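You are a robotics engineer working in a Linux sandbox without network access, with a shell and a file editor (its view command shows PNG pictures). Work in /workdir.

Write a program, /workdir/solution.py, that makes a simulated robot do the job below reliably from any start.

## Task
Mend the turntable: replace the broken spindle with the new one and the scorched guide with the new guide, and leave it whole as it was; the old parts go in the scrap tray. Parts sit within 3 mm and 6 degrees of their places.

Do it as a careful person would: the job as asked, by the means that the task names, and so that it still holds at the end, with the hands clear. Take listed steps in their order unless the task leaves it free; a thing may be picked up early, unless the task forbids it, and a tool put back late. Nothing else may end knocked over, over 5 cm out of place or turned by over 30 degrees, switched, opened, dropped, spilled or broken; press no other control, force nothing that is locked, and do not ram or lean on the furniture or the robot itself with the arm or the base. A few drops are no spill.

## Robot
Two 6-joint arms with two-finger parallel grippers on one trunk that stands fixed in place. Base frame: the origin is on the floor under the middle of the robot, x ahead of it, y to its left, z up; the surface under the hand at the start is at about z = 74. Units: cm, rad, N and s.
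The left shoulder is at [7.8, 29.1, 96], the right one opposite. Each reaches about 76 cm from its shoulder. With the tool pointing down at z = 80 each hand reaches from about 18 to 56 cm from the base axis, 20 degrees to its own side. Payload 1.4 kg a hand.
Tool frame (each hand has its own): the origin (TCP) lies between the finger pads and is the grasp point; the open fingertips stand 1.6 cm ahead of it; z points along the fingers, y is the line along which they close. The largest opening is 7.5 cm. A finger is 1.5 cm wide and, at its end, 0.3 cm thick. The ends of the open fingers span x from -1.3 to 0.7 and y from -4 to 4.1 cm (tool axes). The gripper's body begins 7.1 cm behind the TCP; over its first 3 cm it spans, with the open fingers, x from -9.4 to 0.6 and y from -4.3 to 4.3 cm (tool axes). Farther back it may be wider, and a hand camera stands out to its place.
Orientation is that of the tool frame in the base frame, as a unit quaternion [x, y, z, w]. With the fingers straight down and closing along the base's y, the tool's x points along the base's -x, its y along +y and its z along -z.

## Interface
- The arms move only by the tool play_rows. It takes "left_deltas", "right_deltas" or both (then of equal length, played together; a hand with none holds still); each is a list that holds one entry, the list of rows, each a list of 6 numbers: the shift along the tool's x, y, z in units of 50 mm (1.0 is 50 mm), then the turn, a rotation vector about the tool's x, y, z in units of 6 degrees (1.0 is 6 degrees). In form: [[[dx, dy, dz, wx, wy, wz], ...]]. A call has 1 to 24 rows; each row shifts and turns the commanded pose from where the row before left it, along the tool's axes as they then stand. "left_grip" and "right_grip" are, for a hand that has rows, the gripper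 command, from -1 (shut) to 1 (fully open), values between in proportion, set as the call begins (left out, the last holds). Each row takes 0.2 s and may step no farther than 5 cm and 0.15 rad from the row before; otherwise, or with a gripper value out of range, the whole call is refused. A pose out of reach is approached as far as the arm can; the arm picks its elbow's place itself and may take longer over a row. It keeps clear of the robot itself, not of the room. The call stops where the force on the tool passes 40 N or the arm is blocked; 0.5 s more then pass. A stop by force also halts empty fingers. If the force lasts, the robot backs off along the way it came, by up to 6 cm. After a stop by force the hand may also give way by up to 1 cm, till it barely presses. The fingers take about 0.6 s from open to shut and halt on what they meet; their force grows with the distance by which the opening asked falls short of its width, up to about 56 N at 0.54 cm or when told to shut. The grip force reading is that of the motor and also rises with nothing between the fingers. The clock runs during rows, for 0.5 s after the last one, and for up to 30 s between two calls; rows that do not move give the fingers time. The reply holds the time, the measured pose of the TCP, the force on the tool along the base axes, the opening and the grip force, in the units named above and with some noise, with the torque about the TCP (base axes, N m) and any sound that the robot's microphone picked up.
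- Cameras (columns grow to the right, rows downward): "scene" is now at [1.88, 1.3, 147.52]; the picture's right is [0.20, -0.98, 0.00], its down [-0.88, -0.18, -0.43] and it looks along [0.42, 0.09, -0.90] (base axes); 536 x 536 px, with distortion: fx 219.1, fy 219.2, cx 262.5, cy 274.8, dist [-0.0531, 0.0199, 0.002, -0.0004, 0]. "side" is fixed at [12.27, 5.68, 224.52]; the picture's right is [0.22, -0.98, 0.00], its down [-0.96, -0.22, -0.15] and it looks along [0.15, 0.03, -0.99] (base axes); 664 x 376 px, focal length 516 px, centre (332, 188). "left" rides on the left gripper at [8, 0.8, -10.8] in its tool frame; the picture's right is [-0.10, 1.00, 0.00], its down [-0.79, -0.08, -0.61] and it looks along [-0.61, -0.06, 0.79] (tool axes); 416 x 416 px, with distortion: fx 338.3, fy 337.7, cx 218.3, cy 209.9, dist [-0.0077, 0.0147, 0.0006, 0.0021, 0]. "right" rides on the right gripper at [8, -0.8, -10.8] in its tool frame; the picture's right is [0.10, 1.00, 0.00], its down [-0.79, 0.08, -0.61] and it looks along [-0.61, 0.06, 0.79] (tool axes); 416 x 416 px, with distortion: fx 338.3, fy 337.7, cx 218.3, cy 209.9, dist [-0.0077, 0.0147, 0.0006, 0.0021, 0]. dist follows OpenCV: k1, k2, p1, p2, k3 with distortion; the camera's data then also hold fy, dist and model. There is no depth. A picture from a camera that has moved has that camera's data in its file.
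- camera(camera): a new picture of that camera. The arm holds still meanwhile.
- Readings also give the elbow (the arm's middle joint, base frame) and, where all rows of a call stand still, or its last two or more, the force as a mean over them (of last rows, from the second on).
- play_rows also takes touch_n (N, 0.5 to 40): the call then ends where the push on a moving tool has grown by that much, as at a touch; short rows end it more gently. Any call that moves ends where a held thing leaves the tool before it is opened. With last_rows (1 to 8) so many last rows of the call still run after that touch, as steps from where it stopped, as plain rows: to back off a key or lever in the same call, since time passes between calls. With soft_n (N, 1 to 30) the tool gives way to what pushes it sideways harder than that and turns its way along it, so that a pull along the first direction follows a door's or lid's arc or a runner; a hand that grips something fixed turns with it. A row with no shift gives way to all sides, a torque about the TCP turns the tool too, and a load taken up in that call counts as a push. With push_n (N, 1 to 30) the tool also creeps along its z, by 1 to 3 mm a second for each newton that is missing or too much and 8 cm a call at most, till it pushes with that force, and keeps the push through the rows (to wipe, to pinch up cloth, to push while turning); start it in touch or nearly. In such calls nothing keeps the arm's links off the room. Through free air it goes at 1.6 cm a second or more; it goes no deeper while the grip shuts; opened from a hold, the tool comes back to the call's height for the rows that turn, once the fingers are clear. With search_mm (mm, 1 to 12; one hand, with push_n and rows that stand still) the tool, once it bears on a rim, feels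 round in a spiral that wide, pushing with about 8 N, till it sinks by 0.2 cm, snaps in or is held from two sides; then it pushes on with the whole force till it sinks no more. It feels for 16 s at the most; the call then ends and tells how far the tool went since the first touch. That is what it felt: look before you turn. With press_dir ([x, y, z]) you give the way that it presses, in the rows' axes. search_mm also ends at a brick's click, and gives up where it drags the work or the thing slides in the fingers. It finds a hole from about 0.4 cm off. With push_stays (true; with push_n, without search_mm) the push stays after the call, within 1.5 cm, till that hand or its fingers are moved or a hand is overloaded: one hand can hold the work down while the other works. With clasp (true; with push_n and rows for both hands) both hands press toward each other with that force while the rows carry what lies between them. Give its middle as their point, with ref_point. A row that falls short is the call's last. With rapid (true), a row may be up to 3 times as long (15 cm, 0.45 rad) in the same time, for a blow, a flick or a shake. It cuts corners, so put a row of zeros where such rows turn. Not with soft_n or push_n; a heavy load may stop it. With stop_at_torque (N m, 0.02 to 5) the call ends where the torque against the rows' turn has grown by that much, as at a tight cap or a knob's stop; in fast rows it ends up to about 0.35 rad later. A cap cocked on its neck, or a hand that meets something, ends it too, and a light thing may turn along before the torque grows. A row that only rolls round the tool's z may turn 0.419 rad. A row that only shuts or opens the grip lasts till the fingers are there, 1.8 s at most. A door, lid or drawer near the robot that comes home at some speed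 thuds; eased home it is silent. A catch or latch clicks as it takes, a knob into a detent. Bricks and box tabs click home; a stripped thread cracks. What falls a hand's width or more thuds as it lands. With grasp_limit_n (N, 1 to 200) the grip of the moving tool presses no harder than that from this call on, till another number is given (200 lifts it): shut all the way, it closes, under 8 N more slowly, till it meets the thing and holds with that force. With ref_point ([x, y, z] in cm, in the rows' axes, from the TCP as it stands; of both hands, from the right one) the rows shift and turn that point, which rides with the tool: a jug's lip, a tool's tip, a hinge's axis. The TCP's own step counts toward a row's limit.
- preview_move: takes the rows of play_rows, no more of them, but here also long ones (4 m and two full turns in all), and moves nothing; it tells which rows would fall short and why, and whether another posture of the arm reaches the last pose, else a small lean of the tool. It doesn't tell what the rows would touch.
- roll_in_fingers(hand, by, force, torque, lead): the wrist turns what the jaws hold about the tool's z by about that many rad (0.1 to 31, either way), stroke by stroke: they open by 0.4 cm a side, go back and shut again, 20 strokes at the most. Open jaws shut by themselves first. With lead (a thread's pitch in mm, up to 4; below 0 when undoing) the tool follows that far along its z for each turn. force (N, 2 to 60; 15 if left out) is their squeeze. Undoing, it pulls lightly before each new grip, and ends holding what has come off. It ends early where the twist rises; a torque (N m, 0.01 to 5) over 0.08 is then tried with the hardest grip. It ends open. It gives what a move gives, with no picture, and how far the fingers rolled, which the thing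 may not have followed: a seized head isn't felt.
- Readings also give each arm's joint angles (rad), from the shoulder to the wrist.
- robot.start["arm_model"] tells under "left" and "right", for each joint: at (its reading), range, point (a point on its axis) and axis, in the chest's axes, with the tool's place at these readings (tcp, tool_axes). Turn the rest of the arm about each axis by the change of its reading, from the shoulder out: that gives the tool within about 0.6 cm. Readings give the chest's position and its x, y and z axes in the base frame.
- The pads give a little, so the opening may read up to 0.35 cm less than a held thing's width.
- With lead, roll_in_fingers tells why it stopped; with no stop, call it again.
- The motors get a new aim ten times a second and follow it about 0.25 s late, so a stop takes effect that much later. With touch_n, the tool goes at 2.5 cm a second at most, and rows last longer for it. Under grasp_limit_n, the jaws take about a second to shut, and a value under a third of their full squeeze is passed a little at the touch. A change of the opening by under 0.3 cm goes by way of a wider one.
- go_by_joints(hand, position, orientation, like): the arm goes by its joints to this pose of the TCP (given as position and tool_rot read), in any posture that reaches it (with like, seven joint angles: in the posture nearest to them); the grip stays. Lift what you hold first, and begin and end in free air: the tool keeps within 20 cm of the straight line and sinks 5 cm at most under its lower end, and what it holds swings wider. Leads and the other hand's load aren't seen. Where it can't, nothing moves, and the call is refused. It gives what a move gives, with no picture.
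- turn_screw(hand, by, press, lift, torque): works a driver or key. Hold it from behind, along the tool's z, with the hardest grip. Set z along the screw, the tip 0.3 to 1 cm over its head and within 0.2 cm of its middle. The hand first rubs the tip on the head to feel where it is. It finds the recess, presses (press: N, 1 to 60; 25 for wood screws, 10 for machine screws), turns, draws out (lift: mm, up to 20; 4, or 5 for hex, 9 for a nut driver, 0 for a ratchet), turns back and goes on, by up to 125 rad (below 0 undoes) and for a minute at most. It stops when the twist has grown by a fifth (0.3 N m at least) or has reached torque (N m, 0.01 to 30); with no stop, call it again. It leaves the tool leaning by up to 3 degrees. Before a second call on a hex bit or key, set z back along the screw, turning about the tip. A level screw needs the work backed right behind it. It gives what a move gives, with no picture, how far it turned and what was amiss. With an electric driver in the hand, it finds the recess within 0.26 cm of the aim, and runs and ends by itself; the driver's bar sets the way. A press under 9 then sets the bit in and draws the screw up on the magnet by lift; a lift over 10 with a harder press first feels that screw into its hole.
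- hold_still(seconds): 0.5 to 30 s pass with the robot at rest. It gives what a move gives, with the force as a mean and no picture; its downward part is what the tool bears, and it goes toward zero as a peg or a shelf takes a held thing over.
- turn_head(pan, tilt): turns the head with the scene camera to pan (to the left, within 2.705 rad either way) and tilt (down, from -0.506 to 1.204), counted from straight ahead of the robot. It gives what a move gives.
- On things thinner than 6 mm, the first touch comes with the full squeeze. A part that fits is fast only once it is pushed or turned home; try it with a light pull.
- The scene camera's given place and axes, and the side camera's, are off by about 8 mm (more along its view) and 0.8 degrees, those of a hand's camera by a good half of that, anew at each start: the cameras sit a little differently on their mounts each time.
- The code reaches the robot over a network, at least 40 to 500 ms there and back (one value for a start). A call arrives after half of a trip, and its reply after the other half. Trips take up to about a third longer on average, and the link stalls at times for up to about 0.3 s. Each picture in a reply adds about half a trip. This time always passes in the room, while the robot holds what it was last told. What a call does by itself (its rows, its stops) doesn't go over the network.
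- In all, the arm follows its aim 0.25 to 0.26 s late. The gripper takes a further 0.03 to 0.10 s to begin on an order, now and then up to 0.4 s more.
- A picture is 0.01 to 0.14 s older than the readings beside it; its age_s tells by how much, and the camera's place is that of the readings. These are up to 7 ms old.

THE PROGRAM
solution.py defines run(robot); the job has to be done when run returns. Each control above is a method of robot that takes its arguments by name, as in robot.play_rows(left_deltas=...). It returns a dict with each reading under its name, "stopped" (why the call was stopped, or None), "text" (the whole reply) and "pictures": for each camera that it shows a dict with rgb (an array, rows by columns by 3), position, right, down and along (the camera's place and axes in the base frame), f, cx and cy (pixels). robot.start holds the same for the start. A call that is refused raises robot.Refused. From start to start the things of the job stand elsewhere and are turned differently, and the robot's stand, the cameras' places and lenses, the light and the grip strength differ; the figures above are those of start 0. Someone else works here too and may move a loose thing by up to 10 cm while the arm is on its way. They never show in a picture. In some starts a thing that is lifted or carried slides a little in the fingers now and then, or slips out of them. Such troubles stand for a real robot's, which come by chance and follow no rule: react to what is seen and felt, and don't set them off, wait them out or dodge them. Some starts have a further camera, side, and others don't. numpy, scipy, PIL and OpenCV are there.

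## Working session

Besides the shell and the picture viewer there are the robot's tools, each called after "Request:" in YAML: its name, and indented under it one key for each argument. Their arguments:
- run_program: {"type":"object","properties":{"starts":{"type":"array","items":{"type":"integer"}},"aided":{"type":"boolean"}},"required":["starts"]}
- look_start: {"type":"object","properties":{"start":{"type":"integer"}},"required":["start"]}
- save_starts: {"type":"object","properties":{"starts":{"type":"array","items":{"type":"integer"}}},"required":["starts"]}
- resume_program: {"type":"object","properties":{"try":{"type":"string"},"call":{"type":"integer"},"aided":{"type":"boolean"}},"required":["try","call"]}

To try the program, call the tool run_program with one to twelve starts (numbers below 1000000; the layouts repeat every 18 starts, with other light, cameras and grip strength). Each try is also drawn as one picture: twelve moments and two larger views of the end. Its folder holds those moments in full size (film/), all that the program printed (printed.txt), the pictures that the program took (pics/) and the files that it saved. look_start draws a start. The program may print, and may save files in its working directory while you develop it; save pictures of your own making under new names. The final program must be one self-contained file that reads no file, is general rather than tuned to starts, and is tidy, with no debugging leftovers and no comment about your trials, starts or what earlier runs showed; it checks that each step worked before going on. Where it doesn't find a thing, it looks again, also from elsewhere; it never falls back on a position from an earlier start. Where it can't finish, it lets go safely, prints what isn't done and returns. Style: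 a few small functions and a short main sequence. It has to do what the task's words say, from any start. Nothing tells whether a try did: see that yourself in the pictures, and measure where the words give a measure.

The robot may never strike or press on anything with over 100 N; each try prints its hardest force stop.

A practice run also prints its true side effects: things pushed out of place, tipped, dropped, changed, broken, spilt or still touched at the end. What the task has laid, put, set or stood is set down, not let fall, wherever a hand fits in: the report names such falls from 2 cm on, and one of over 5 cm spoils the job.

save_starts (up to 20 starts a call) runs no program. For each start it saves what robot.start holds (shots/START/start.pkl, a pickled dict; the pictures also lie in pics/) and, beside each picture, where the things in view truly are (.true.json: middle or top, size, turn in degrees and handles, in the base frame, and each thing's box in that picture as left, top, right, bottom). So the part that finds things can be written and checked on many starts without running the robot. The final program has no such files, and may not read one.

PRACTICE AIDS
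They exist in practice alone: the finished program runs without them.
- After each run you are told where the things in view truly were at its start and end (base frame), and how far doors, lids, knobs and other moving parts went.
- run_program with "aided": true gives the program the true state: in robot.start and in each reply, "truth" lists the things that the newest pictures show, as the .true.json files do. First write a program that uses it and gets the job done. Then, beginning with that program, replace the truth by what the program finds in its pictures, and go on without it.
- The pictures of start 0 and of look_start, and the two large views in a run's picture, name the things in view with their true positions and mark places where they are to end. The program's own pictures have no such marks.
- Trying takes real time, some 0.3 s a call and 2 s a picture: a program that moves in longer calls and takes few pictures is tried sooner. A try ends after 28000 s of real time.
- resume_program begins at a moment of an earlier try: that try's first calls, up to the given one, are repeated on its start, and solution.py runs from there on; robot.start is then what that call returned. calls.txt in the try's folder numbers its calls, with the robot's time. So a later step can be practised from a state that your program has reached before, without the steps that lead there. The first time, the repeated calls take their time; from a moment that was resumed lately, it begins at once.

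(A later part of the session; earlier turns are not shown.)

Request:
run_program:
  starts: [4,8]
  aided: true

```text
start 4: the program ran to its end; ended at 331 s after 125 calls; force stops 0; side effects: none; picture: runs/030_start4/film.png
truly, at the start (base frame, cm): new guide middle [52.1, 22.5, 74.7], turned -71.0 degrees; glass platter middle [48.0, -7.0, 81.1], turned -90.0 degrees; new spindle middle [31.6, -26.2, 75.4], turned -121.0 degrees; scrap top [54.5, -39.0, 74.4], turned -90.0 degrees; drilled block middle [36.5, -32.0, 74.8], turned -90.0 degrees; third new guide wheel middle [44.2, 24.1, 74.7], turned to -0.0 degrees (shut 0.0, open 360.0); scrap tray middle [54.5, -39.0, 75.5], turned -90.0 degrees; first new guide wheel middle [54.6, 14.9, 74.7], turned to -0.0 degrees (shut 0.0, open 360.0)
truly, at the end (base frame, cm): new guide middle [52.1, 22.5, 74.7], turned -71.0 degrees; glass platter middle [47.5, -4.8, 81.5], turned -87.0 degrees; new spindle middle [31.6, -26.2, 75.4], turned -121.0 degrees; scorched guide middle [47.9, -7.5, 79.2], turned -41.0 degrees; scrap top [54.5, -39.0, 74.4], turned -90.0 degrees; third scorched guide wheel middle [40.4, -10.1, 79.2], turned to -17.3 degrees (shut 0.0, open 360.0); drilled block middle [36.5, -32.0, 74.8], turned -90.0 degrees; first scorched guide wheel middle [54.0, -12.7, 79.2], turned to 37.3 degrees (shut 0.0, open 360.0); second new guide wheel middle [57.4, 28.5, 74.7], turned to -0.0 degrees (shut 0.0, open 360.0); scrap tray middle [54.5, -39.0, 75.5], turned -90.0 degrees; leaflet middle [81.6, 0.1, 87.3], turned -84.0 degrees
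truly, parts that move: third new guide wheel turns from 0 (shut) to 360 (open) degrees: -0 at the start, -0 to -0 on the way, -0 at the end; first new guide wheel turns from 0 (shut) to 360 (open) degrees: -0 at the start, -0 to -0 on the way, -0 at the end; second new guide wheel turns from 0 (shut) to 360 (open) degrees: -0 at the start, -0 to -0 on the way, -0 at the end; third scorched guide wheel turns from 0 (shut) to 360 (open) degrees: -17.3 at the start, -17.3 to -17.3 on the way, -17.3 at the end; first scorched guide wheel turns from 0 (shut) to 360 (open) degrees: 37.3 at the start, 37.3 to 37.3 on the way, 37.3 at the end
glass platter: there is no way to carry it; trying again
glass platter: there is no way to carry it; trying again
glass platter: the hand is blocked; trying again
glass platter: the hand is blocked; trying again
EXC GiveUp('the glass platter does not get to its place')

start 8: the program ran to its end; ended at 513 s after 234 calls; force stops 0; side effects: none; picture: runs/030_start8/film.png
truly, at the start (base frame, cm): new guide middle [44.6, 26.1, 74.7], turned -39.0 degrees; glass platter middle [38.0, -7.0, 81.1], turned -90.0 degrees; new spindle middle [25.4, -26.6, 75.4], turned -170.0 degrees; scrap top [44.5, -39.0, 74.4], turned -90.0 degrees; drilled block middle [26.5, -32.0, 74.8], turned -90.0 degrees; third new guide wheel middle [37.2, 23.2, 74.7], turned to -0.0 degrees (shut 0.0, open 360.0); scrap tray middle [44.5, -39.0, 75.5], turned -90.0 degrees
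truly, at the end (base frame, cm): new guide middle [37.8, -7.1, 79.2], turned -125.0 degrees; glass platter middle [37.8, -7.2, 81.1], turned -89.0 degrees; new spindle middle [38.0, -7.2, 79.0], turned -91.0 degrees; broken spindle middle [45.6, -39.1, 75.8], turned -92.0 degrees; scorched guide middle [45.0, -38.8, 75.1], turned -45.0 degrees; scrap top [44.5, -39.0, 74.4], turned -90.0 degrees; drilled block middle [26.5, -32.0, 74.8], turned -90.0 degrees; third scorched guide wheel middle [37.2, -40.8, 75.1], turned to 11.0 degrees (shut 0.0, open 360.0); scrap tray middle [44.5, -39.0, 75.5], turned -90.0 degrees; leaflet middle [70.1, -1.4, 87.3], turned -92.0 degrees
truly, parts that move: third new guide wheel turns from 0 (shut) to 360 (open) degrees: -0 at the start, -4.2 to -0 on the way, -4.2 at the end; first new guide wheel turns from 0 (shut) to 360 (open) degrees: 0 at the start, 0 to 0 on the way, 0 at the end; second new guide wheel turns from 0 (shut) to 360 (open) degrees: -0 at the start, -5.2 to -0 on the way, -4.6 at the end; third scorched guide wheel turns from 0 (shut) to 360 (open) degrees: 8.2 at the start, 8.2 to 11 on the way, 11 at the end; second scorched guide wheel turns from 0 (shut) to 360 (open) degrees: -6.8 at the start, -9.6 to 8.9 on the way, 8.9 at the end; first scorched guide wheel turns from 0 (shut) to 360 (open) degrees: 4 at the start, 4 to 5.8 on the way, 5.4 at the end
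scorched guide: it is not between the fingers; trying again
glass platter: there is no way to it; trying again
glass platter: there is no way to it; trying again
```

```bash
cd /workdir; awk '/=====/{n++} n>1' runs/030_start8/dbg.txt | sed -e 's/  */ /g' -e 's/glass platter/gp/; s/new spindle/ns/; s/broken spindle/bs/; s/scorched guide/sg/; s/new guide/ng/' | tail -n +9 | cut -c1-175
```

```text
#34 t77 l to [ 30.6 42.5 102.5] err [-0.23 0.17 -0.09] [0.2 0.1 0.5] trim 4 Fz -0.2 w 7.5 
#36 t81 r to [ 32. -42. 97.] err [-0.18 -0.19 -0.1 ] [-0.2 0.1 0.1] trim 4 Fz -0.7 w 7.5 
#38 t87 l to [29.7 4.7 86.1] err [-0.42 -0.05 -0.17] [0.2 0.2 0. ] trim 5 Fz 0.0 w 2.37 
#39 t90 l to [30.8 3.9 83.8] err [-0.18 -0.08 -0.06] [ 0.2 0.1 -0.1] trim 6 Fz -0.5 w 2.37 
#40 t91 l to [30.8 3.9 83.8] err [ 0.01 0.06 -0.05] [ 0.2 -0.1 -0.1] trim 5 Fz 0.8 w 2.37 
#41 t93 l to [31.6 3.3 82.3] err [-0.1 0.03 -0.03] [ 0.1 0. -0.2] trim 5 Fz -0.7 w 2.37 
#43 t99 l to [31.5 3.2 84.8] err [-0.44 0.71 -0.11] [1.6 2.1 0.7] trim 30 Fz -5.2 w 0.46 [ -1 -35 -27 -114 44 -17] [ 0 -40 -36 -42 40 -28]
#44 t101 l to [31.5 3.2 86.5] err [-0.19 0.22 -0. ] [ 0.4 0.8 -0.1] trim 42 Fz -7.3 w 0.46 [ 1 -36 -31 -98 38 -31] [ 0 -41 -38 -44 41 -30]
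#47 t115 l to [30.7 57.1 80.4] err [ 0.78 1.22 -0.29] [ 3. -2.9 -0.2] trim 16 Fz -5.5 w 0.46 [ -3 -22 -14 51 90 -37] [ 0 -27 -12 17 104 -36]
#48 t118 l to [30.7 57.1 77.4] err [ 0.38 0.81 -0.11] [ 2.1 -1.4 0.4] trim 11 Fz -4.8 w 0.46 [ -3 -16 -17 54 98 -22] [ 0 -26 -10 18 103 -34]
#49 t121 l to [30.7 57.1 76.2] err [ 0.02 0.28 -0.11] [ 0.7 -0.5 0. ] trim 11 Fz -3.1 w 0.46 1.0 [ -9 12 -25 63 84 -14] [ 0 -25 -9 20 103 -32]
#50 t123 l to [30.7 57.4 76.1] err [-0.09 0.06 -0.21] [ 0.1 0.1 -0.3] trim 5 Fz 0.3 w 0.46 0 
#52 t129 l to [29.3 58.4 82.1] err [-0.1 -0.03 -0.2 ] [-0. -0.3 -0.1] trim 5 Fz -0.6 w 2.35 
#53 t132 l to [32.8 43.9 96.4] err [0.05 0.02 0.04] [-0.3 -0.2 0. ] trim 5 Fz -0.1 w 2.35 
 pic 54 l gp OK 1.00/93 chi 1 [37.05 47.11 76.03] yaw 0.0 tilt 1.0 TRUE [37.4, 46.8, 75.2] -89.0 0
===== find_old_guide 54
#55 t136 r to [34. -8.8 95.7] err [-0.18 0.36 0.19] [0.3 0.2 0. ] trim 3 Fz -0.4 w 7.5 
 pic 56 r base OK 0.88/178 chi 2 [37.51 -7.23 79.04] yaw -0.4 tilt 0.0 
 pic 56 r sg OK 0.69/114 chi 2 [37.76 -7.33 78.66] yaw 115.9 tilt 4.1 TRUE [37.9, -7.0, 79.2] -40.0 0
===== replace_spindle 56
#57 t141 r to [ 32.9 -35.7 101.2] err [-0.34 0.01 -0.12] [-0.2 0.1 -0.3] trim 4 Fz -1.5 w 7.5 
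 pic 58 r scrap tray OK 0.79/88 chi 3 [ 44.4 -39.27 76.97] yaw -0.4 tilt 0.0 TRUE [44.5, -39.0, 75.5] -90.0 0
#59 t145 r to [36.5 -7. 89.7] err [ 0.05 0.22 -0.05] [0.1 0.4 0.2] trim 5 Fz 0.6 w 7.5 
 pic 60 r bs OK 0.94/67 chi 0 [37.56 -7.32 80.41] yaw -90.9 tilt 0.0 TRUE [38.3, -7.2, 79.0] -90.0 0
#62 t150 r to [36.5 -7.9 85.3] err [-0.06 -0.09 -0.15] [-0.1 0.1 -0.2] trim 4 Fz -0.1 w 5.59 
 pic 63 r bs OK 0.84/61 chi 3 [37.57 -7.27 80.42] yaw -90.6 tilt 0.0 TRUE [38.3, -7.2, 79.0] -90.0 0
#64 t153 r to [37.1 -7.9 82.7] err [-0.04 -0.05 0.16] [-0. -0. -0.2] trim 4 Fz -0.7 w 5.59 
 pic 65 r bs OK 0.74/52 chi 2 [37.57 -7.27 80.42] yaw -90.7 tilt 0.0 TRUE [38.3, -7.2, 79.0] -90.0 0
#66 t156 r to [37.4 -7.9 80.9] err [0. 0.09 0.12] [-0.2 -0. 0.1] trim 5 Fz -0.2 w 5.59 
#68 t160 r to [37.4 -7.9 84.1] err [-0.11 0.01 -0.19] [0. 0.3 0. ] trim 5 Fz 0.2 w 3.96 pop
 pic 69 r bs OK 0.83/39 chi 1 [37.56 -7.34 83.36] yaw -91.0 tilt 2.4 TRUE [38.3, -7.3, 81.8] -93.0 1
#71 t168 r to [ 44.3 -39.7 80.7] err [-0.42 -0.05 -0.06] [-0.1 0.2 -0.2] trim 4 Fz 0.2 w 3.94 
 pic 72 r bs OK 0.89/41 chi 0 [ 44. -39.26 80.11] yaw -90.6 tilt 0.5 TRUE [44.9, -39.0, 78.5] -92.0 3
#73 t170 r to [ 44.3 -39.7 78.9] err [ 0.17 -0.13 0.09] [-0.1 -0.5 -0.1] trim 4 Fz -0.9 w 3.94 
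#74 t173 r to [ 44.3 -39.7 77.7] err [ 0.21 -0.07 0.25] [-0.2 -0.5 0. ] trim 4 Fz 5.5 w 3.94 1.0 
#76 t179 r to [ 43.7 -39.6 84.3] err [ 0.15 -0.03 -0.02] [ 0. -0.1 -0. ] trim 3 Fz -0.6 w 5.64 
#77 t182 r to [ 44.1 -38.3 86.6] err [ 0. -0.11 0.15] [ 0.2 -0.3 -0.2] trim 3 Fz -1.1 w 5.64 
 pic 78 r bs OK 0.87/59 chi 1 [ 44.64 -39.32 77.69] yaw -92.5 tilt 1.7 TRUE [45.6, -39.1, 75.8] -92.0 0
#79 t186 r to [ 22.7 -32.5 97. ] err [0.05 0.3 0.04] [0.1 0.1 0. ] trim 4 Fz -0.6 w 5.64 
 pic 80 r ns OK 0.91/97 chi 1 [ 25.27 -26.81 76.74] yaw 69.3 tilt 0.4 TRUE [25.4, -26.6, 75.4] -170.0 0
#82 t194 r to [ 24.2 -26.7 86. ] err [ 0.19 -0.08 -0.11] [-0.2 -0.1 -0.2] trim 4 Fz -0.7 w 5.64 
 pic 83 r ns OK 1.00/104 chi 2 [ 25.11 -26.79 76.74] yaw -170.2 tilt 0.2 TRUE [25.4, -26.6, 75.4] -170.0 0
#86 t204 r to [ 24.3 -25.9 81.7] err [-0.01 -0.09 -0.08] [-0.1 0.4 -0.4] trim 5 Fz -0.9 w 5.64 
 pic 87 r ns OK 0.83/78 chi 0 [ 25.11 -26.78 76.77] yaw -170.2 tilt 0.3 TRUE [25.4, -26.6, 75.4] -170.0 0
#88 t207 r to [ 24.4 -26.4 79. ] err [0.22 0.19 0.05] [ 0.1 -0.2 0.5] trim 4 Fz 0.9 w 5.64 
#89 t208 r to [ 24.4 -26.4 79. ] err [-0. 0.07 -0.04] [-0.1 0.1 0.4] trim 4 Fz 0.9 w 5.64 
 pic 90 r ns OK 0.89/76 chi 0 [ 25.11 -26.78 76.78] yaw -170.1 tilt 0.5 TRUE [25.4, -26.6, 75.4] -170.0 0
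#91 t211 r to [ 24.5 -26.8 77.3] err [0.11 0.09 0.06] [-0.1 0. 0.4] trim 5 Fz -0.9 w 5.64 
#93 t217 r to [ 24.5 -26.7 80.3] err [-0.1 -0.01 -0.02] [-0.1 -0.1 -0.2] trim 5 Fz -0.2 w 3.94 
 pic 94 r ns OK 0.80/57 chi 1 [ 24.93 -26.8 79.85] yaw -171.0 tilt 1.7 TRUE [25.3, -26.6, 78.4] -171.0 0
#96 t223 r to [37.3 -7.7 83.9] err [ 0.05 -0.04 0.2 ] [ 0.2 -0.3 -0. ] trim 4 Fz -1.0 w 3.93 
 pic 97 l base NO 0.00/0 chi 0 [37.53 -7.21 79.05] yaw -0.0 tilt 0.0 
 pic 97 l ns NO 0.00/0 chi 0 [37.59 -7.24 83.64] yaw -90.1 tilt 0.4 TRUE [38.2, -7.2, 82.1] -90.0 1
 pic 97 l ns NO* 0.00/0 chi 0 [37.59 -7.24 83.64] yaw -90.1 tilt 0.4 TRUE [38.2, -7.2, 82.1] -90.0 1
 pic 97 l ns NO 0.00/0 chi 0 [37.59 -7.24 83.64] yaw -90.1 tilt 0.4 TRUE [38.2, -7.2, 82.1] -90.0 1
 pic 97 l ns NO* 0.00/0 chi 0 [37.59 -7.24 83.64] yaw -90.1 tilt 0.4 TRUE [38.2, -7.2, 82.1] -90.0 1
 pic 97 l ns NO 0.00/0 chi 0 [37.59 -7.24 83.64] yaw -90.1 tilt 0.4 TRUE [38.2, -7.2, 82.1] -90.0 1
 pic 97 l ns NO* 0.00/0 chi 0 [37.59 -7.24 83.64] yaw -90.1 tilt 0.4 TRUE [38.2, -7.2, 82.1] -90.0 1
#98 t227 r to [37.3 -7.7 82.8] err [ 0.12 -0.01 0.16] [ 0.2 -0.3 -0.1] trim 4 Fz 0.0 w 3.93 
 pic 99 r base OK 0.85/82 chi 4 [37.51 -7.22 79.05] yaw 0.1 tilt 0.0 
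 pic 99 r ns OK 0.90/65 chi 0 [37.73 -7.29 82.58] yaw -89.9 tilt 0.6 TRUE [38.2, -7.2, 80.9] -90.0 1
#100 t230 r to [37.3 -7.7 82.7] err [ 0.26 -0.18 -0.01] [ 0.1 0. -0.2] trim 4 Fz -0.6 w 3.93 
 pic 101 l base NO 0.00/0 chi 0 [37.51 -7.22 79.05] yaw 0.1 tilt 0.0 
 pic 101 l ns NO 0.00/0 chi 0 [37.78 -7.4 82.31] yaw -90.1 tilt 0.1 TRUE [38.2, -7.3, 80.7] -91.0 1
 pic 101 l ns NO* 0.00/0 chi 0 [37.78 -7.4 82.31] yaw -90.1 tilt 0.1 TRUE [38.2, -7.3, 80.7] -91.0 1
 pic 101 l ns NO 0.00/0 chi 0 [37.78 -7.4 82.31] yaw -90.1 tilt 0.1 TRUE [38.2, -7.3, 80.7] -91.0 1
 pic 101 l ns NO* 0.00/0 chi 0 [37.78 -7.4 82.31] yaw -90.1 tilt 0.1 TRUE [38.2, -7.3, 80.7] -91.0 1
 pic 101 l ns NO 0.00/0 chi 0 [37.78 -7.4 82.31] yaw -90.1 tilt 0.1 TRUE [38.2, -7.3, 80.7] -91.0 1
 pic 101 l ns NO* 0.00/0 chi 0 [37.78 -7.4 82.31] yaw -90.1 tilt 0.1 TRUE [38.2, -7.3, 80.7] -91.0 1
#102 t232 r to [37.3 -7.7 82.7] err [ 0.05 -0.13 -0.07] [-0.1 0.1 -0.2] trim 4 Fz -0.3 w 3.93 
 pic 103 r base OK 0.80/74 chi 1 [37.51 -7.22 79.05] yaw 0.1 tilt 0.0 
 pic 103 r ns OK 0.81/58 chi 0 [37.55 -7.31 82.23] yaw -89.9 tilt 0.3 TRUE [38.0, -7.2, 80.6] -91.0 1
#104 t236 r to [37.3 -7.7 80.8] err [-0.09 -0. 0.14] [-0.1 0.3 0. ] trim 4 Fz 10.2 w 3.93 4.0 snap
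#106 t242 r to [36.4 -7.6 87.4] err [ 0.1 -0.17 0.07] [-0.1 -0. -0.4] trim 5 Fz -0.3 w 5.62 
#107 t245 r to [36.3 -7.1 89.8] err [ 0.17 -0.04 0.26] [ 0.3 -0.3 -0.1] trim 4 Fz -1.0 w 5.62 
 pic 108 r ns OK 0.94/102 chi 0 [37.52 -7.25 80.37] yaw -90.7 tilt 0.3 TRUE [38.0, -7.2, 79.0] -91.0 0
===== replace_guide 108
#109 t249 r to [ 33. -35.7 101.2] err [-0.37 0.19 -0.01] [-0.2 0.1 0.3] trim 5 Fz -0.1 w 5.62 
 pic 110 r scrap tray OK 0.81/92 chi 1 [ 44.35 -39.13 76.97] yaw 0.2 tilt 0.0 TRUE [44.5, -39.0, 75.5] -90.0 0
#111 t262 r to [ 28.2 -24.6 99.3] err [ 0.14 0.14 -0.05] [ 0.3 0.1 -0.3] trim 6 Fz 0.1 w 5.62 
 pic 112 r sg NO 0.56/56 chi 7 [37.77 -7.33 78.67] yaw 116.4 tilt 4.1 TRUE [37.9, -7.0, 79.2] -40.0 0
 pic 112 r sg NO* 0.58/70 chi 4 [37.77 -7.33 78.67] yaw 116.4 tilt 4.1 TRUE [37.9, -7.0, 79.2] -40.0 0
 pic 112 r sg OK 0.90/103 chi 0 [37.28 -7.24 79.66] yaw 79.9 tilt 0.5 TRUE [37.9, -7.0, 79.2] -40.0 0
#114 t269 r to [33.8 -0.7 85.5] err [0.11 0.24 0.02] [-0.1 -0.2 0.1] trim 7 Fz -0.1 w 1.93 
 pic 115 r sg OK 0.73/55 chi 4 [37.34 -7.33 79.51] yaw 79.6 tilt 0.7 TRUE [37.9, -7.0, 79.2] -40.0 0
#116 t272 r to [34.4 -0.6 82.8] err [0.02 0.18 0.12] [-0.1 -0.1 0.5] trim 8 Fz -0.9 w 1.93 
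#117 t274 r to [34.4 -0.6 82.8] err [-0.01 0.08 0.01] [-0.1 0. 0.4] trim 9 Fz -0.2 w 1.93 
 pic 118 r sg OK 0.65/44 chi 2 [37.32 -7.33 79.48] yaw 79.6 tilt 0.7 TRUE [37.9, -7.0, 79.2] -40.0 0
#119 t276 r to [34.7 -0.5 81. ] err [-0.01 0. 0.18] [ 0.1 -0. -0.2] trim 9 Fz 0.6 w 1.93 
#121 t282 r to [34.7 -0.5 84.2] err [-0.02 -0.04 -0.24] [-0.4 0.3 -0.1] trim 10 Fz -0.2 w 0.29 
 pic 122 r sg OK 1.00/52 chi 0 [37.31 -7.3 82.18] yaw 79.4 tilt 0.6 TRUE [37.8, -7.1, 82.0] -41.0 1
#124 t286 r to [ 42.3 -32.2 79.7] err [-5.06 21.89 6.34] [0.7 0.1 3. ] trim 0 Fz -0.2 w 0.0 STOP stopped in row 12 (right hand): the held thing left the tool; the commanded po
>> sg: it is not between the fingers; trying again
#126 t291 r to [ 36.5 -10.5 92.5] err [ 0.03 0.02 -0.46] [-0.4 1.1 -0.6] trim 13 Fz 1.0 w 1.91 
#127 t294 r to [ 37.5 -17.7 96.8] err [-0.21 0.24 0.02] [-0.5 0.4 -0.2] trim 14 Fz -1.4 w 1.91 
 pic 128 r sg NO 0.08/14 chi 1 [ 39.65 -17.11 84.33] yaw 78.2 tilt 0.6 TRUE [38.6, -8.3, 79.5] -47.0 3
 pic 128 r sg NO* 0.24/36 chi 9 [ 39.65 -17.11 84.33] yaw 78.2 tilt 0.6 TRUE [38.6, -8.3, 79.5] -47.0 3
 pic 128 r sg OK* 0.87/151 chi 1 [37.92 -8.6 79.88] yaw 73.4 tilt 3.0 TRUE [38.6, -8.3, 79.5] -47.0 3
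#130 t302 r to [34.9 -1.6 85.4] err [ 0.09 0.01 -0.18] [-0.1 0.3 -0.4] trim 16 Fz -1.0 w 1.91 
 pic 131 r sg OK 0.73/56 chi 1 [37.97 -8.59 79.84] yaw 73.3 tilt 2.6 TRUE [38.6, -8.3, 79.5] -47.0 3
#132 t305 r to [35.7 -1.5 82.8] err [-0.06 0.06 0.13] [-0.1 0.3 0. ] trim 17 Fz 0.6 w 1.91 
 pic 133 r sg OK 0.68/46 chi 3 [37.96 -8.57 79.81] yaw 73.2 tilt 2.7 TRUE [38.6, -8.3, 79.5] -47.0 3
#134 t308 r to [36.1 -1.4 81.1] err [0.04 0.03 0.02] [ 0.1 0. -0.1] trim 17 Fz -0.4 w 1.91 
#136 t313 r to [36.2 -1.4 84.1] err [ 0.06 -0.09 -0.27] [-0.2 0.1 -0.2] trim 19 Fz 0.1 w 0.29 
 pic 137 r sg OK 1.00/52 chi 1 [38.03 -8.6 82.43] yaw 72.7 tilt 2.7 TRUE [38.6, -8.3, 82.2] -47.0 3
#139 t320 r to [ 42.3 -32.2 79.6] err [-0.33 -0.14 -0.14] [-0.6 -0. 0.1] trim 17 Fz -0.3 w 0.29 
 pic 140 r sg NO 0.16/8 chi 5 [ 43.99 -39.4 78. ] yaw 75.2 tilt 0.8 TRUE [44.6, -38.8, 77.7] -45.0 1
 pic 140 r sg OK* 0.94/49 chi 0 [ 44. -39.39 77.98] yaw 75.3 tilt 0.6 TRUE [44.6, -38.8, 77.7] -45.0 1
#141 t323 r to [ 42.4 -32.2 77.8] err [-0.02 -0.12 0.31] [-0.3 -0.2 -0.1] trim 14 Fz -0.3 w 0.29 
#142 t326 r to [ 42.4 -32.2 76.6] err [ 0.03 -0.07 0.19] [-0.1 -0.6 -0. ] trim 14 Fz 3.2 w 0.29 1.0 
#144 t331 r to [ 41.7 -32.4 83.2] err [-0.1 0.13 0.19] [-0.2 -0.3 0.2] trim 10 Fz -0.2 w 1.89 
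#145 t335 r to [ 40.9 -37.6 92. ] err [-0.12 -0.14 0.28] [-0.8 -0.1 -0.2] trim 9 Fz -2.7 w 1.89 
 pic 146 r sg NO 0.54/89 chi 13 [ 44.37 -39.27 75.29] yaw 75.1 tilt 0.7 TRUE [45.0, -38.8, 75.1] -45.0 0
 pic 146 r sg OK* 0.86/150 chi 0 [ 44.32 -39.1 75.39] yaw 75.2 tilt 0.4 TRUE [45.0, -38.8, 75.1] -45.0 0
#147 t338 r to [ 32. -42. 97.] err [-0.06 0.29 0.46] [-0.7 -0.1 0.1] trim 11 Fz -0.8 w 1.89 
#148 t341 l to [40.3 25.7 91.3] err [ 0.07 -0.07 0.1 ] [-0.5 0. -0.3] trim 4 Fz 0.7 w 2.35 
 pic 149 l ng OK 0.91/131 chi 1 [44. 26.14 74.69] yaw 81.5 tilt 0.6 TRUE [44.6, 26.1, 74.7] -39.0 0
#151 t346 l to [37.5 29.9 80.5] err [-0.03 -0.22 -0.13] [-0.3 0.1 -0.3] trim 3 Fz -0.2 w 1.86 
 pic 152 l ng OK 0.97/61 chi 0 [44. 26.14 74.69] yaw 81.5 tilt 0.6 TRUE [44.6, 26.1, 74.7] -39.0 0
#153 t349 l to [37.9 30.3 77.8] err [ 0.09 -0.15 0.03] [-0.2 -0. 0. ] trim 4 Fz -0.5 w 1.86 
 pic 154 l ng OK 0.93/52 chi 1 [44.01 26.13 74.69] yaw 81.5 tilt 0.7 TRUE [44.6, 26.1, 74.7] -39.0 0
#155 t351 l to [38.2 30.6 76.1] err [ 0.1 -0.08 0.12] [-0.1 -0.2 -0.1] trim 4 Fz 0.1 w 1.86 
#157 t356 l to [38.2 30.6 79.2] err [-0.22 -0.07 -0.31] [-0.2 0.4 -0.1] trim 5 Fz -0.6 w 0.4 
 pic 158 l ng OK 0.98/47 chi 0 [43.9 26.24 77.36] yaw 83.3 tilt 0.5 TRUE [44.5, 26.2, 77.3] -37.0 0
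#160 t364 l to [41.5 -1.1 83.8] err [0.13 0.2 0.26] [ 0. -0.6 0.2] trim 4 Fz 0.0 w 0.4 
#161 t368 r to [ 27.6 -13.4 97.8] err [ 0.24 0.49 -0.19] [ 0.5 0.8 -0.5] trim 17 Fz -0.3 w 1.89 
 pic 162 r base OK 0.91/182 chi 1 [37.5 -7.26 79.05] yaw 0.1 tilt 0.0 
 pic 162 r ng OK 0.90/121 chi 5 [37.85 -7.22 82.55] yaw -3.3 tilt 0.7 TRUE [38.4, -7.0, 82.3] -124.0 1
#163 t371 l to [41.4 -1.1 81.8] err [ 0.28 -0.06 0.2 ] [-0.1 -0.3 0.1] trim 4 Fz -1.0 w 0.4 
 pic 164 l base OK 0.86/42 chi 3 [37.47 -7.24 79.05] yaw 0.1 tilt 0.0 
 pic 164 l ng OK 0.83/40 chi 0 [37.83 -7.33 80.41] yaw -3.4 tilt 0.3 TRUE [38.3, -7.1, 80.2] -124.0 0
#165 t374 l to [41.5 -1.1 81.8] err [-0.01 0.16 -0.2 ] [0.4 0.2 0.2] trim 4 Fz -0.2 w 0.4 
 pic 166 r base OK 0.99/209 chi 1 [37.47 -7.24 79.05] yaw 0.1 tilt 0.0 
 pic 166 r ng OK 0.97/142 chi 1 [37.49 -7.08 80.02] yaw -3.5 tilt 0.6 TRUE [38.1, -6.9, 79.8] -124.0 1
#167 t376 l to [41.5 -1.1 81.8] err [ 0.02 0.13 -0.25] [ 0.4 -0. 0.2] trim 4 Fz -1.0 w 0.4 
 pic 168 l base OK 0.92/59 chi 2 [37.47 -7.23 79.05] yaw 0.1 tilt 0.0 
 pic 168 l ng OK 1.00/48 chi 0 [37.56 -7.12 79.94] yaw -3.5 tilt 0.4 TRUE [38.1, -6.9, 79.7] -124.0 0
#169 t378 l to [41.5 -1.1 81.8] err [-0.02 0.1 -0.26] [0.1 0.1 0.1] trim 2 Fz -1.3 w 0.4 
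 pic 170 r base OK 0.98/208 chi 0 [37.47 -7.23 79.05] yaw 0.1 tilt 0.0 
 pic 170 r ng OK 0.98/143 chi 0 [37.48 -7.15 79.98] yaw -3.5 tilt 0.2 TRUE [38.0, -7.0, 79.8] -124.0 0
#171 t380 l to [41.5 -1.1 81.8] err [ 0.09 -0.01 0.2 ] [-0.1 -0.2 -0. ] trim 3 Fz -0.7 w 0.4 
 pic 172 l base OK 0.86/42 chi 0 [37.47 -7.23 79.05] yaw 0.1 tilt 0.0 
 pic 172 l ng OK 0.83/40 chi 0 [37.62 -7.27 80.46] yaw -3.7 tilt 0.3 TRUE [38.1, -7.1, 80.3] -124.0 0
#173 t382 l to [41.5 -1.1 81.8] err [ 0.05 -0.01 0.18] [-0.2 -0.1 -0.1] trim 3 Fz -0.9 w 0.4 
 pic 174 r base OK 0.99/199 chi 0 [37.47 -7.23 79.05] yaw 0.0 tilt 0.0 
 pic 174 r ng OK 0.93/133 chi 1 [37.56 -7.27 80.46] yaw -3.6 tilt 0.3 TRUE [38.1, -7.1, 80.3] -124.0 0
#175 t385 l to [41.5 -1.1 80.8] err [ 0.08 -0.06 0.03] [-0.2 -0. 0.1] trim 3 Fz 2.5 w 0.4 1.0 
#177 t390 l to [40.9 -0.7 87.2] err [-0.01 0. -0.12] [ 0.1 0.3 -0. ] trim 7 Fz 0.6 w 1.91 
#178 t395 l to [32. 42. 97.] err [-0.07 -0.1 -0.27] [0.3 0. 0. ] trim 3 Fz -0.2 w 1.91 
#179 t398 r to [34.1 -8.9 96. ] err [0.11 0.04 0.15] [ 0.5 -0.2 0.4] trim 17 Fz -1.8 w 1.89 
 pic 180 r ng OK 0.95/147 chi 0 [37.47 -7.28 79.35] yaw -3.8 tilt 0.7 TRUE [38.1, -7.1, 79.2] -124.0 0
===== put_platter_back 180
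#181 t403 r to [ 32. -42. 97.] err [-0.38 -0.05 0.2 ] [-0.9 0. 0.2] trim 12 Fz -0.5 w 1.89 
#182 t405 l to [32.8 43.7 96.4] err [-0.14 -0.08 -0.27] [-0.4 0.1 -0.1] trim 2 Fz -0.9 w 1.91 
 pic 183 l gp OK 1.00/94 chi 0 [36.98 46.85 76.09] yaw 0.0 tilt 1.2 TRUE [37.4, 46.8, 75.2] -89.0 0
#186 t410 l to [29. 58.7 79.9] err [ 0.09 -0.8 0.77] [0.4 2.2 0. ] trim 0 Fz 0.8 w 2.42 STOP stopped in row 11 (left hand): the arm was blocked (forearm on something outside);
>> gp: there is no way to it; trying again
#188 t415 l to [27.7 59.1 86.7] err [-0.65 -2.09 -0.89] [-4.1 3.3 -0.8] trim 23 Fz -1.7 w 2.42 
#189 t418 l to [32.8 43.7 96.4] err [ 0.89 0.48 -0.03] [ 1.3 -2.4 0.7] trim 23 Fz 0.0 w 2.42 
 pic 190 l gp OK 1.00/78 chi 1 [36.98 46.89 76.11] yaw 0.0 tilt 1.1 TRUE [37.4, 46.8, 75.2] -89.0 0
#193 t424 l to [29. 58.8 79.9] err [ 0.28 -0.35 1.71] [2.2 2.8 0.6] trim 0 Fz 0.5 w 2.42 STOP stopped in row 11 (left hand): the arm was blocked (forearm on something outside)
>> gp: there is no way to it; trying again
#195 t429 l to [27.9 59.4 87.7] err [-0.69 -2.13 -1.24] [-4.5 3.5 -0.7] trim 26 Fz -2.4 w 2.42 
#196 t432 l to [32.8 43.7 96.4] err [0.98 0.85 0.48] [ 1.7 -2.8 0.6] trim 11 Fz 2.0 w 2.42 
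 pic 197 l gp OK 1.00/77 chi 0 [36.99 46.91 76.1 ] yaw 0.0 tilt 1.1 TRUE [37.4, 46.8, 75.2] -89.0 0
#199 t437 l to [29. 58.8 79.9] err [ 0.85 -0.64 2.15] [ 0.9 0.1 -1.5] trim 31 Fz 3.0 w 2.42 
#201 t440 l to [30.1 57.9 77.6] err [0.23 0.48 3.49] [ 2. -0.9 -0.4] trim 0 Fz 0.5 w 2.42 STOP stopped in row 7 (left hand): the arm was blocked (forearm on something outside)
#202 t443 l to [30.1 57.9 77.6] err [ 0.03 -0.08 -0.11] [ 0. 0.2 -0.1] trim 1 Fz 0.3 w 2.42 
#203 t445 l to [30.8 57.3 76.1] err [-0.28 0.42 -0.09] [0.2 0.2 0.3] trim 2 Fz 1.2 w 2.42 
#204 t446 l to [30.8 57.3 76.1] err [-0.18 0.32 -0.15] [0.2 0.2 0.2] trim 4 Fz -0.4 w 2.42 
#205 t448 l to [30.8 57.3 76.1] err [-0.18 0.23 -0.19] [0.1 0.2 0.2] trim 5 Fz -0.7 w 2.42 
#207 t452 l to [30.8 57.3 78.6] err [ 0.5 0.4 -0.09] [ 1. -1.5 0.4] trim 24 Fz -5.7 w 0.51 [ -5 -31 -13 60 94 -26] [ 0 -26 -10 21 105 -34]
#208 t455 l to [30.8 57.3 80.3] err [ 0.17 0.24 -0.02] [ 0.8 -0.8 -0.1] trim 34 Fz -5.8 w 0.51 [ -7 -29 -14 66 98 -39] [ 0 -25 -10 22 104 -33]
#211 t470 l to [31.3 3.1 86.5] err [-1.4 1.12 -0.66] [2.5 3.5 0.9] trim 9 Fz -5.7 w 0.4 [ -2 -34 -45 -96 40 -14] [ 0 -39 -37 -43 41 -28]
 pic 212 r base NO 0.00/0 chi 0 [37.47 -7.24 79.05] yaw 0.1 tilt 0.0 
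 pic 212 r gp NO 0.00/0 chi 0 [36.2 -6.01 85.02] yaw 0.9 tilt 4.3 TRUE [36.6, -6.2, 84.7] -88.0 1
 pic 212 r gp NO* 0.00/0 chi 0 [36.2 -6.01 85.02] yaw 0.9 tilt 4.3 TRUE [36.6, -6.2, 84.7] -88.0 1
 pic 212 r gp NO 0.00/0 chi 0 [36.2 -6.01 85.02] yaw 0.9 tilt 4.3 TRUE [36.6, -6.2, 84.7] -88.0 1
 pic 212 r gp NO* 0.00/0 chi 0 [36.2 -6.01 85.02] yaw 0.9 tilt 4.3 TRUE [36.6, -6.2, 84.7] -88.0 1
 pic 212 r gp NO 0.00/0 chi 0 [36.2 -6.01 85.02] yaw 0.9 tilt 4.3 TRUE [36.6, -6.2, 84.7] -88.0 1
 pic 212 r gp NO* 0.00/0 chi 0 [36.2 -6.01 85.02] yaw 0.9 tilt 4.3 TRUE [36.6, -6.2, 84.7] -88.0 1
#213 t476 l to [31.3 3.1 83.3] err [-1.09 0.73 -0.57] [ 2.2 2.4 -0.5] trim 19 Fz -5.6 w 0.4 [ -1 -38 -38 -102 36 -32] [ 0 -40 -35 -44 42 -30]
 pic 214 r base NO 0.00/0 chi 0 [37.47 -7.24 79.05] yaw 0.1 tilt 0.0 
 pic 214 r gp NO 0.00/0 chi 0 [36.28 -6.55 82.09] yaw -0.4 tilt 3.3 TRUE [36.7, -6.7, 81.8] -90.0 2
 pic 214 r gp NO* 0.00/0 chi 0 [36.28 -6.55 82.09] yaw -0.4 tilt 3.3 TRUE [36.7, -6.7, 81.8] -90.0 2
 pic 214 r gp NO 0.00/0 chi 0 [36.28 -6.55 82.09] yaw -0.4 tilt 3.3 TRUE [36.7, -6.7, 81.8] -90.0 2
 pic 214 r gp NO* 0.00/0 chi 0 [36.28 -6.55 82.09] yaw -0.4 tilt 3.3 TRUE [36.7, -6.7, 81.8] -90.0 2
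 pic 214 r gp NO 0.00/0 chi 0 [36.28 -6.55 82.09] yaw -0.4 tilt 3.3 TRUE [36.7, -6.7, 81.8] -90.0 2
 pic 214 r gp NO* 0.00/0 chi 0 [36.28 -6.55 82.09] yaw -0.4 tilt 3.3 TRUE [36.7, -6.7, 81.8] -90.0 2
#215 t479 l to [31.3 3.1 83.3] err [-0.68 0.36 -0.32] [1. 1.6 0.2] trim 42 Fz -4.3 w 0.4 [ -1 -38 -39 -102 36 -14] [ 0 -40 -36 -45 41 -31]
 pic 216 r base NO 0.00/0 chi 0 [37.47 -7.24 79.05] yaw 0.1 tilt 0.0 
 pic 216 r gp NO 0.00/0 chi 0 [36.82 -6.86 82.64] yaw 0.2 tilt 1.9 TRUE [37.3, -7.0, 82.4] -89.0 3
 pic 216 r gp NO* 0.00/0 chi 0 [36.82 -6.86 82.64] yaw 0.2 tilt 1.9 TRUE [37.3, -7.0, 82.4] -89.0 3
 pic 216 r gp NO 0.00/0 chi 0 [36.82 -6.86 82.64] yaw 0.2 tilt 1.9 TRUE [37.3, -7.0, 82.4] -89.0 3
 pic 216 r gp NO* 0.00/0 chi 0 [36.82 -6.86 82.64] yaw 0.2 tilt 1.9 TRUE [37.3, -7.0, 82.4] -89.0 3
 pic 216 r gp NO 0.00/0 chi 0 [36.82 -6.86 82.64] yaw 0.2 tilt 1.9 TRUE [37.3, -7.0, 82.4] -89.0 3
 pic 216 r gp NO* 0.00/0 chi 0 [36.82 -6.86 82.64] yaw 0.2 tilt 1.9 TRUE [37.3, -7.0, 82.4] -89.0 3
#217 t482 l to [31.3 3.1 83.3] err [-0.25 0.02 -0.05] [ 0.5 0.2 -0.6] trim 47 Fz -6.1 w 0.4 [ 0 -39 -36 -102 36 -34] [ 0 -41 -36 -46 41 -33]
 pic 218 r base NO 0.00/0 chi 0 [37.47 -7.24 79.05] yaw 0.1 tilt 0.0 
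 pic 218 r gp NO 0.00/0 chi 0 [37.11 -7.28 83.15] yaw -0.6 tilt 0.6 TRUE [37.6, -7.4, 82.9] -90.0 5
 pic 218 r gp NO* 0.00/0 chi 0 [37.11 -7.28 83.15] yaw -0.6 tilt 0.6 TRUE [37.6, -7.4, 82.9] -90.0 5
 pic 218 r gp NO 0.00/0 chi 0 [37.11 -7.28 83.15] yaw -0.6 tilt 0.6 TRUE [37.6, -7.4, 82.9] -90.0 5
 pic 218 r gp NO* 0.00/0 chi 0 [37.11 -7.28 83.15] yaw -0.6 tilt 0.6 TRUE [37.6, -7.4, 82.9] -90.0 5
 pic 218 r gp NO 0.00/0 chi 0 [37.11 -7.28 83.15] yaw -0.6 tilt 0.6 TRUE [37.6, -7.4, 82.9] -90.0 5
 pic 218 r gp NO* 0.00/0 chi 0 [37.11 -7.28 83.15] yaw -0.6 tilt 0.6 TRUE [37.6, -7.4, 82.9] -90.0 5
#219 t484 l to [31.3 3.1 83.3] err [-0.21 0.03 -0.03] [ 0.3 0.3 -0.1] trim 50 Fz -5.1 w 0.4 [ 3 -38 -37 -104 39 -21] [ 0 -41 -36 -46 40 -32]
 pic 220 r base NO 0.00/0 chi 0 [37.47 -7.24 79.05] yaw 0.1 tilt 0.0 
 pic 220 r gp NO 0.00/0 chi 0 [37.25 -7.21 83.2 ] yaw -0.0 tilt 0.4 TRUE [37.7, -7.3, 82.9] -89.0 5
 pic 220 r gp NO* 0.00/0 chi 0 [37.25 -7.21 83.2 ] yaw -0.0 tilt 0.4 TRUE [37.7, -7.3, 82.9] -89.0 5
 pic 220 r gp NO 0.00/0 chi 0 [37.25 -7.21 83.2 ] yaw -0.0 tilt 0.4 TRUE [37.7, -7.3, 82.9] -89.0 5
 pic 220 r gp NO* 0.00/0 chi 0 [37.25 -7.21 83.2 ] yaw -0.0 tilt 0.4 TRUE [37.7, -7.3, 82.9] -89.0 5
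 pic 220 r gp NO 0.00/0 chi 0 [37.25 -7.21 83.2 ] yaw -0.0 tilt 0.4 TRUE [37.7, -7.3, 82.9] -89.0 5
 pic 220 r gp NO* 0.00/0 chi 0 [37.25 -7.21 83.2 ] yaw -0.0 tilt 0.4 TRUE [37.7, -7.3, 82.9] -89.0 5
#221 t486 l to [31.3 3.1 83.3] err [-0.18 -0.01 -0.03] [ 0.2 0.2 -0.1] trim 52 Fz -5.9 w 0.4 [ 2 -38 -37 -104 38 -23] [ 0 -41 -36 -46 40 -32]
 pic 222 r base NO 0.00/0 chi 0 [37.47 -7.24 79.05] yaw 0.1 tilt 0.0 
 pic 222 r gp NO 0.00/0 chi 0 [37.26 -7.26 83.23] yaw -0.1 tilt 0.3 TRUE [37.8, -7.4, 83.0] -89.0 5
 pic 222 r gp NO* 0.00/0 chi 0 [37.26 -7.26 83.23] yaw -0.1 tilt 0.3 TRUE [37.8, -7.4, 83.0] -89.0 5
 pic 222 r gp NO 0.00/0 chi 0 [37.26 -7.26 83.23] yaw -0.1 tilt 0.3 TRUE [37.8, -7.4, 83.0] -89.0 5
 pic 222 r gp NO* 0.00/0 chi 0 [37.26 -7.26 83.23] yaw -0.1 tilt 0.3 TRUE [37.8, -7.4, 83.0] -89.0 5
 pic 222 r gp NO 0.00/0 chi 0 [37.26 -7.26 83.23] yaw -0.1 tilt 0.3 TRUE [37.8, -7.4, 83.0] -89.0 5
 pic 222 r gp NO* 0.00/0 chi 0 [37.26 -7.26 83.23] yaw -0.1 tilt 0.3 TRUE [37.8, -7.4, 83.0] -89.0 5
#223 t488 l to [31.3 3.1 83.3] err [-0.17 0.01 -0.01] [ 0.2 0.3 -0.1] trim 54 Fz -4.5 w 0.4 [ 1 -37 -37 -107 37 -24] [ 0 -41 -36 -46 40 -32]
 pic 224 r base NO 0.00/0 chi 0 [37.47 -7.24 79.05] yaw 0.1 tilt 0.0 
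 pic 224 r gp NO 0.00/0 chi 0 [37.29 -7.24 83.25] yaw -0.0 tilt 0.3 TRUE [37.8, -7.4, 83.0] -89.0 5
 pic 224 r gp NO* 0.00/0 chi 0 [37.29 -7.24 83.25] yaw -0.0 tilt 0.3 TRUE [37.8, -7.4, 83.0] -89.0 5
 pic 224 r gp NO 0.00/0 chi 0 [37.29 -7.24 83.25] yaw -0.0 tilt 0.3 TRUE [37.8, -7.4, 83.0] -89.0 5
 pic 224 r gp NO* 0.00/0 chi 0 [37.29 -7.24 83.25] yaw -0.0 tilt 0.3 TRUE [37.8, -7.4, 83.0] -89.0 5
 pic 224 r gp NO 0.00/0 chi 0 [37.29 -7.24 83.25] yaw -0.0 tilt 0.3 TRUE [37.8, -7.4, 83.0] -89.0 5
 pic 224 r gp NO* 0.00/0 chi 0 [37.29 -7.24 83.25] yaw -0.0 tilt 0.3 TRUE [37.8, -7.4, 83.0] -89.0 5
#225 t491 l to [31.3 3.1 83.3] err [-0.12 0.06 -0.01] [0.2 0.2 0. ] trim 55 Fz -5.6 w 0.4 [ 1 -36 -38 -108 38 -23] [ 0 -41 -36 -46 40 -32]
 pic 226 r base NO 0.00/0 chi 0 [37.47 -7.24 79.05] yaw 0.1 tilt 0.0 
 pic 226 r gp NO 0.00/0 chi 0 [37.35 -7.17 83.26] yaw 0.1 tilt 0.3 TRUE [37.9, -7.3, 83.0] -89.0 5
 pic 226 r gp NO* 0.00/0 chi 0 [37.35 -7.17 83.26] yaw 0.1 tilt 0.3 TRUE [37.9, -7.3, 83.0] -89.0 5
 pic 226 r gp NO 0.00/0 chi 0 [37.35 -7.17 83.26] yaw 0.1 tilt 0.3 TRUE [37.9, -7.3, 83.0] -89.0 5
 pic 226 r gp NO* 0.00/0 chi 0 [37.35 -7.17 83.26] yaw 0.1 tilt 0.3 TRUE [37.9, -7.3, 83.0] -89.0 5
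 pic 226 r gp NO 0.00/0 chi 0 [37.35 -7.17 83.26] yaw 0.1 tilt 0.3 TRUE [37.9, -7.3, 83.0] -89.0 5
 pic 226 r gp NO* 0.00/0 chi 0 [37.35 -7.17 83.26] yaw 0.1 tilt 0.3 TRUE [37.9, -7.3, 83.0] -89.0 5
#227 t493 l to [31.3 3.1 83.3] err [ 0.02 -0.05 0.09] [-0.2 -0.1 0. ] trim 55 Fz -5.9 w 0.4 [ 1 -36 -39 -100 37 -23] [ 0 -41 -36 -47 40 -33]
#228 t495 l to [31.3 3.1 82.3] err [-0.26 0.23 -0.37] [0.2 0.4 0.1] trim 55 Fz -0.6 w 0.4 1.0 [ 1 -15 -28 -112 31 -15] [ 0 -41 -35 -46 40 -32]
#229 t498 l to [31. 3.4 81.9] err [0.02 0.02 0. ] [ 0.2 -0.4 -0.1] trim 5 Fz 3.8 w 0.4 0 
#231 t504 l to [29.5 4.5 87.8] err [-0.28 0.19 -0.45] [-0.1 0.4 0.3] trim 6 Fz -0.1 w 2.4 
#232 t508 l to [32. 42. 97.] err [-0.09 -0.22 -0.08] [-0.2 -0.3 -0.2] trim 12 Fz -1.0 w 2.4 
#233 t512 r to [ 29.8 -11.5 101. ] err [-0.27 0.2 -0.47] [ 0.4 1.3 -0. ] trim 13 Fz -0.5 w 1.89 
 pic 234 r gp OK 1.00/100 chi 2 [37.41 -7.29 82.26] yaw 0.1 tilt 0.8 TRUE [37.8, -7.2, 81.1] -89.0 0
```

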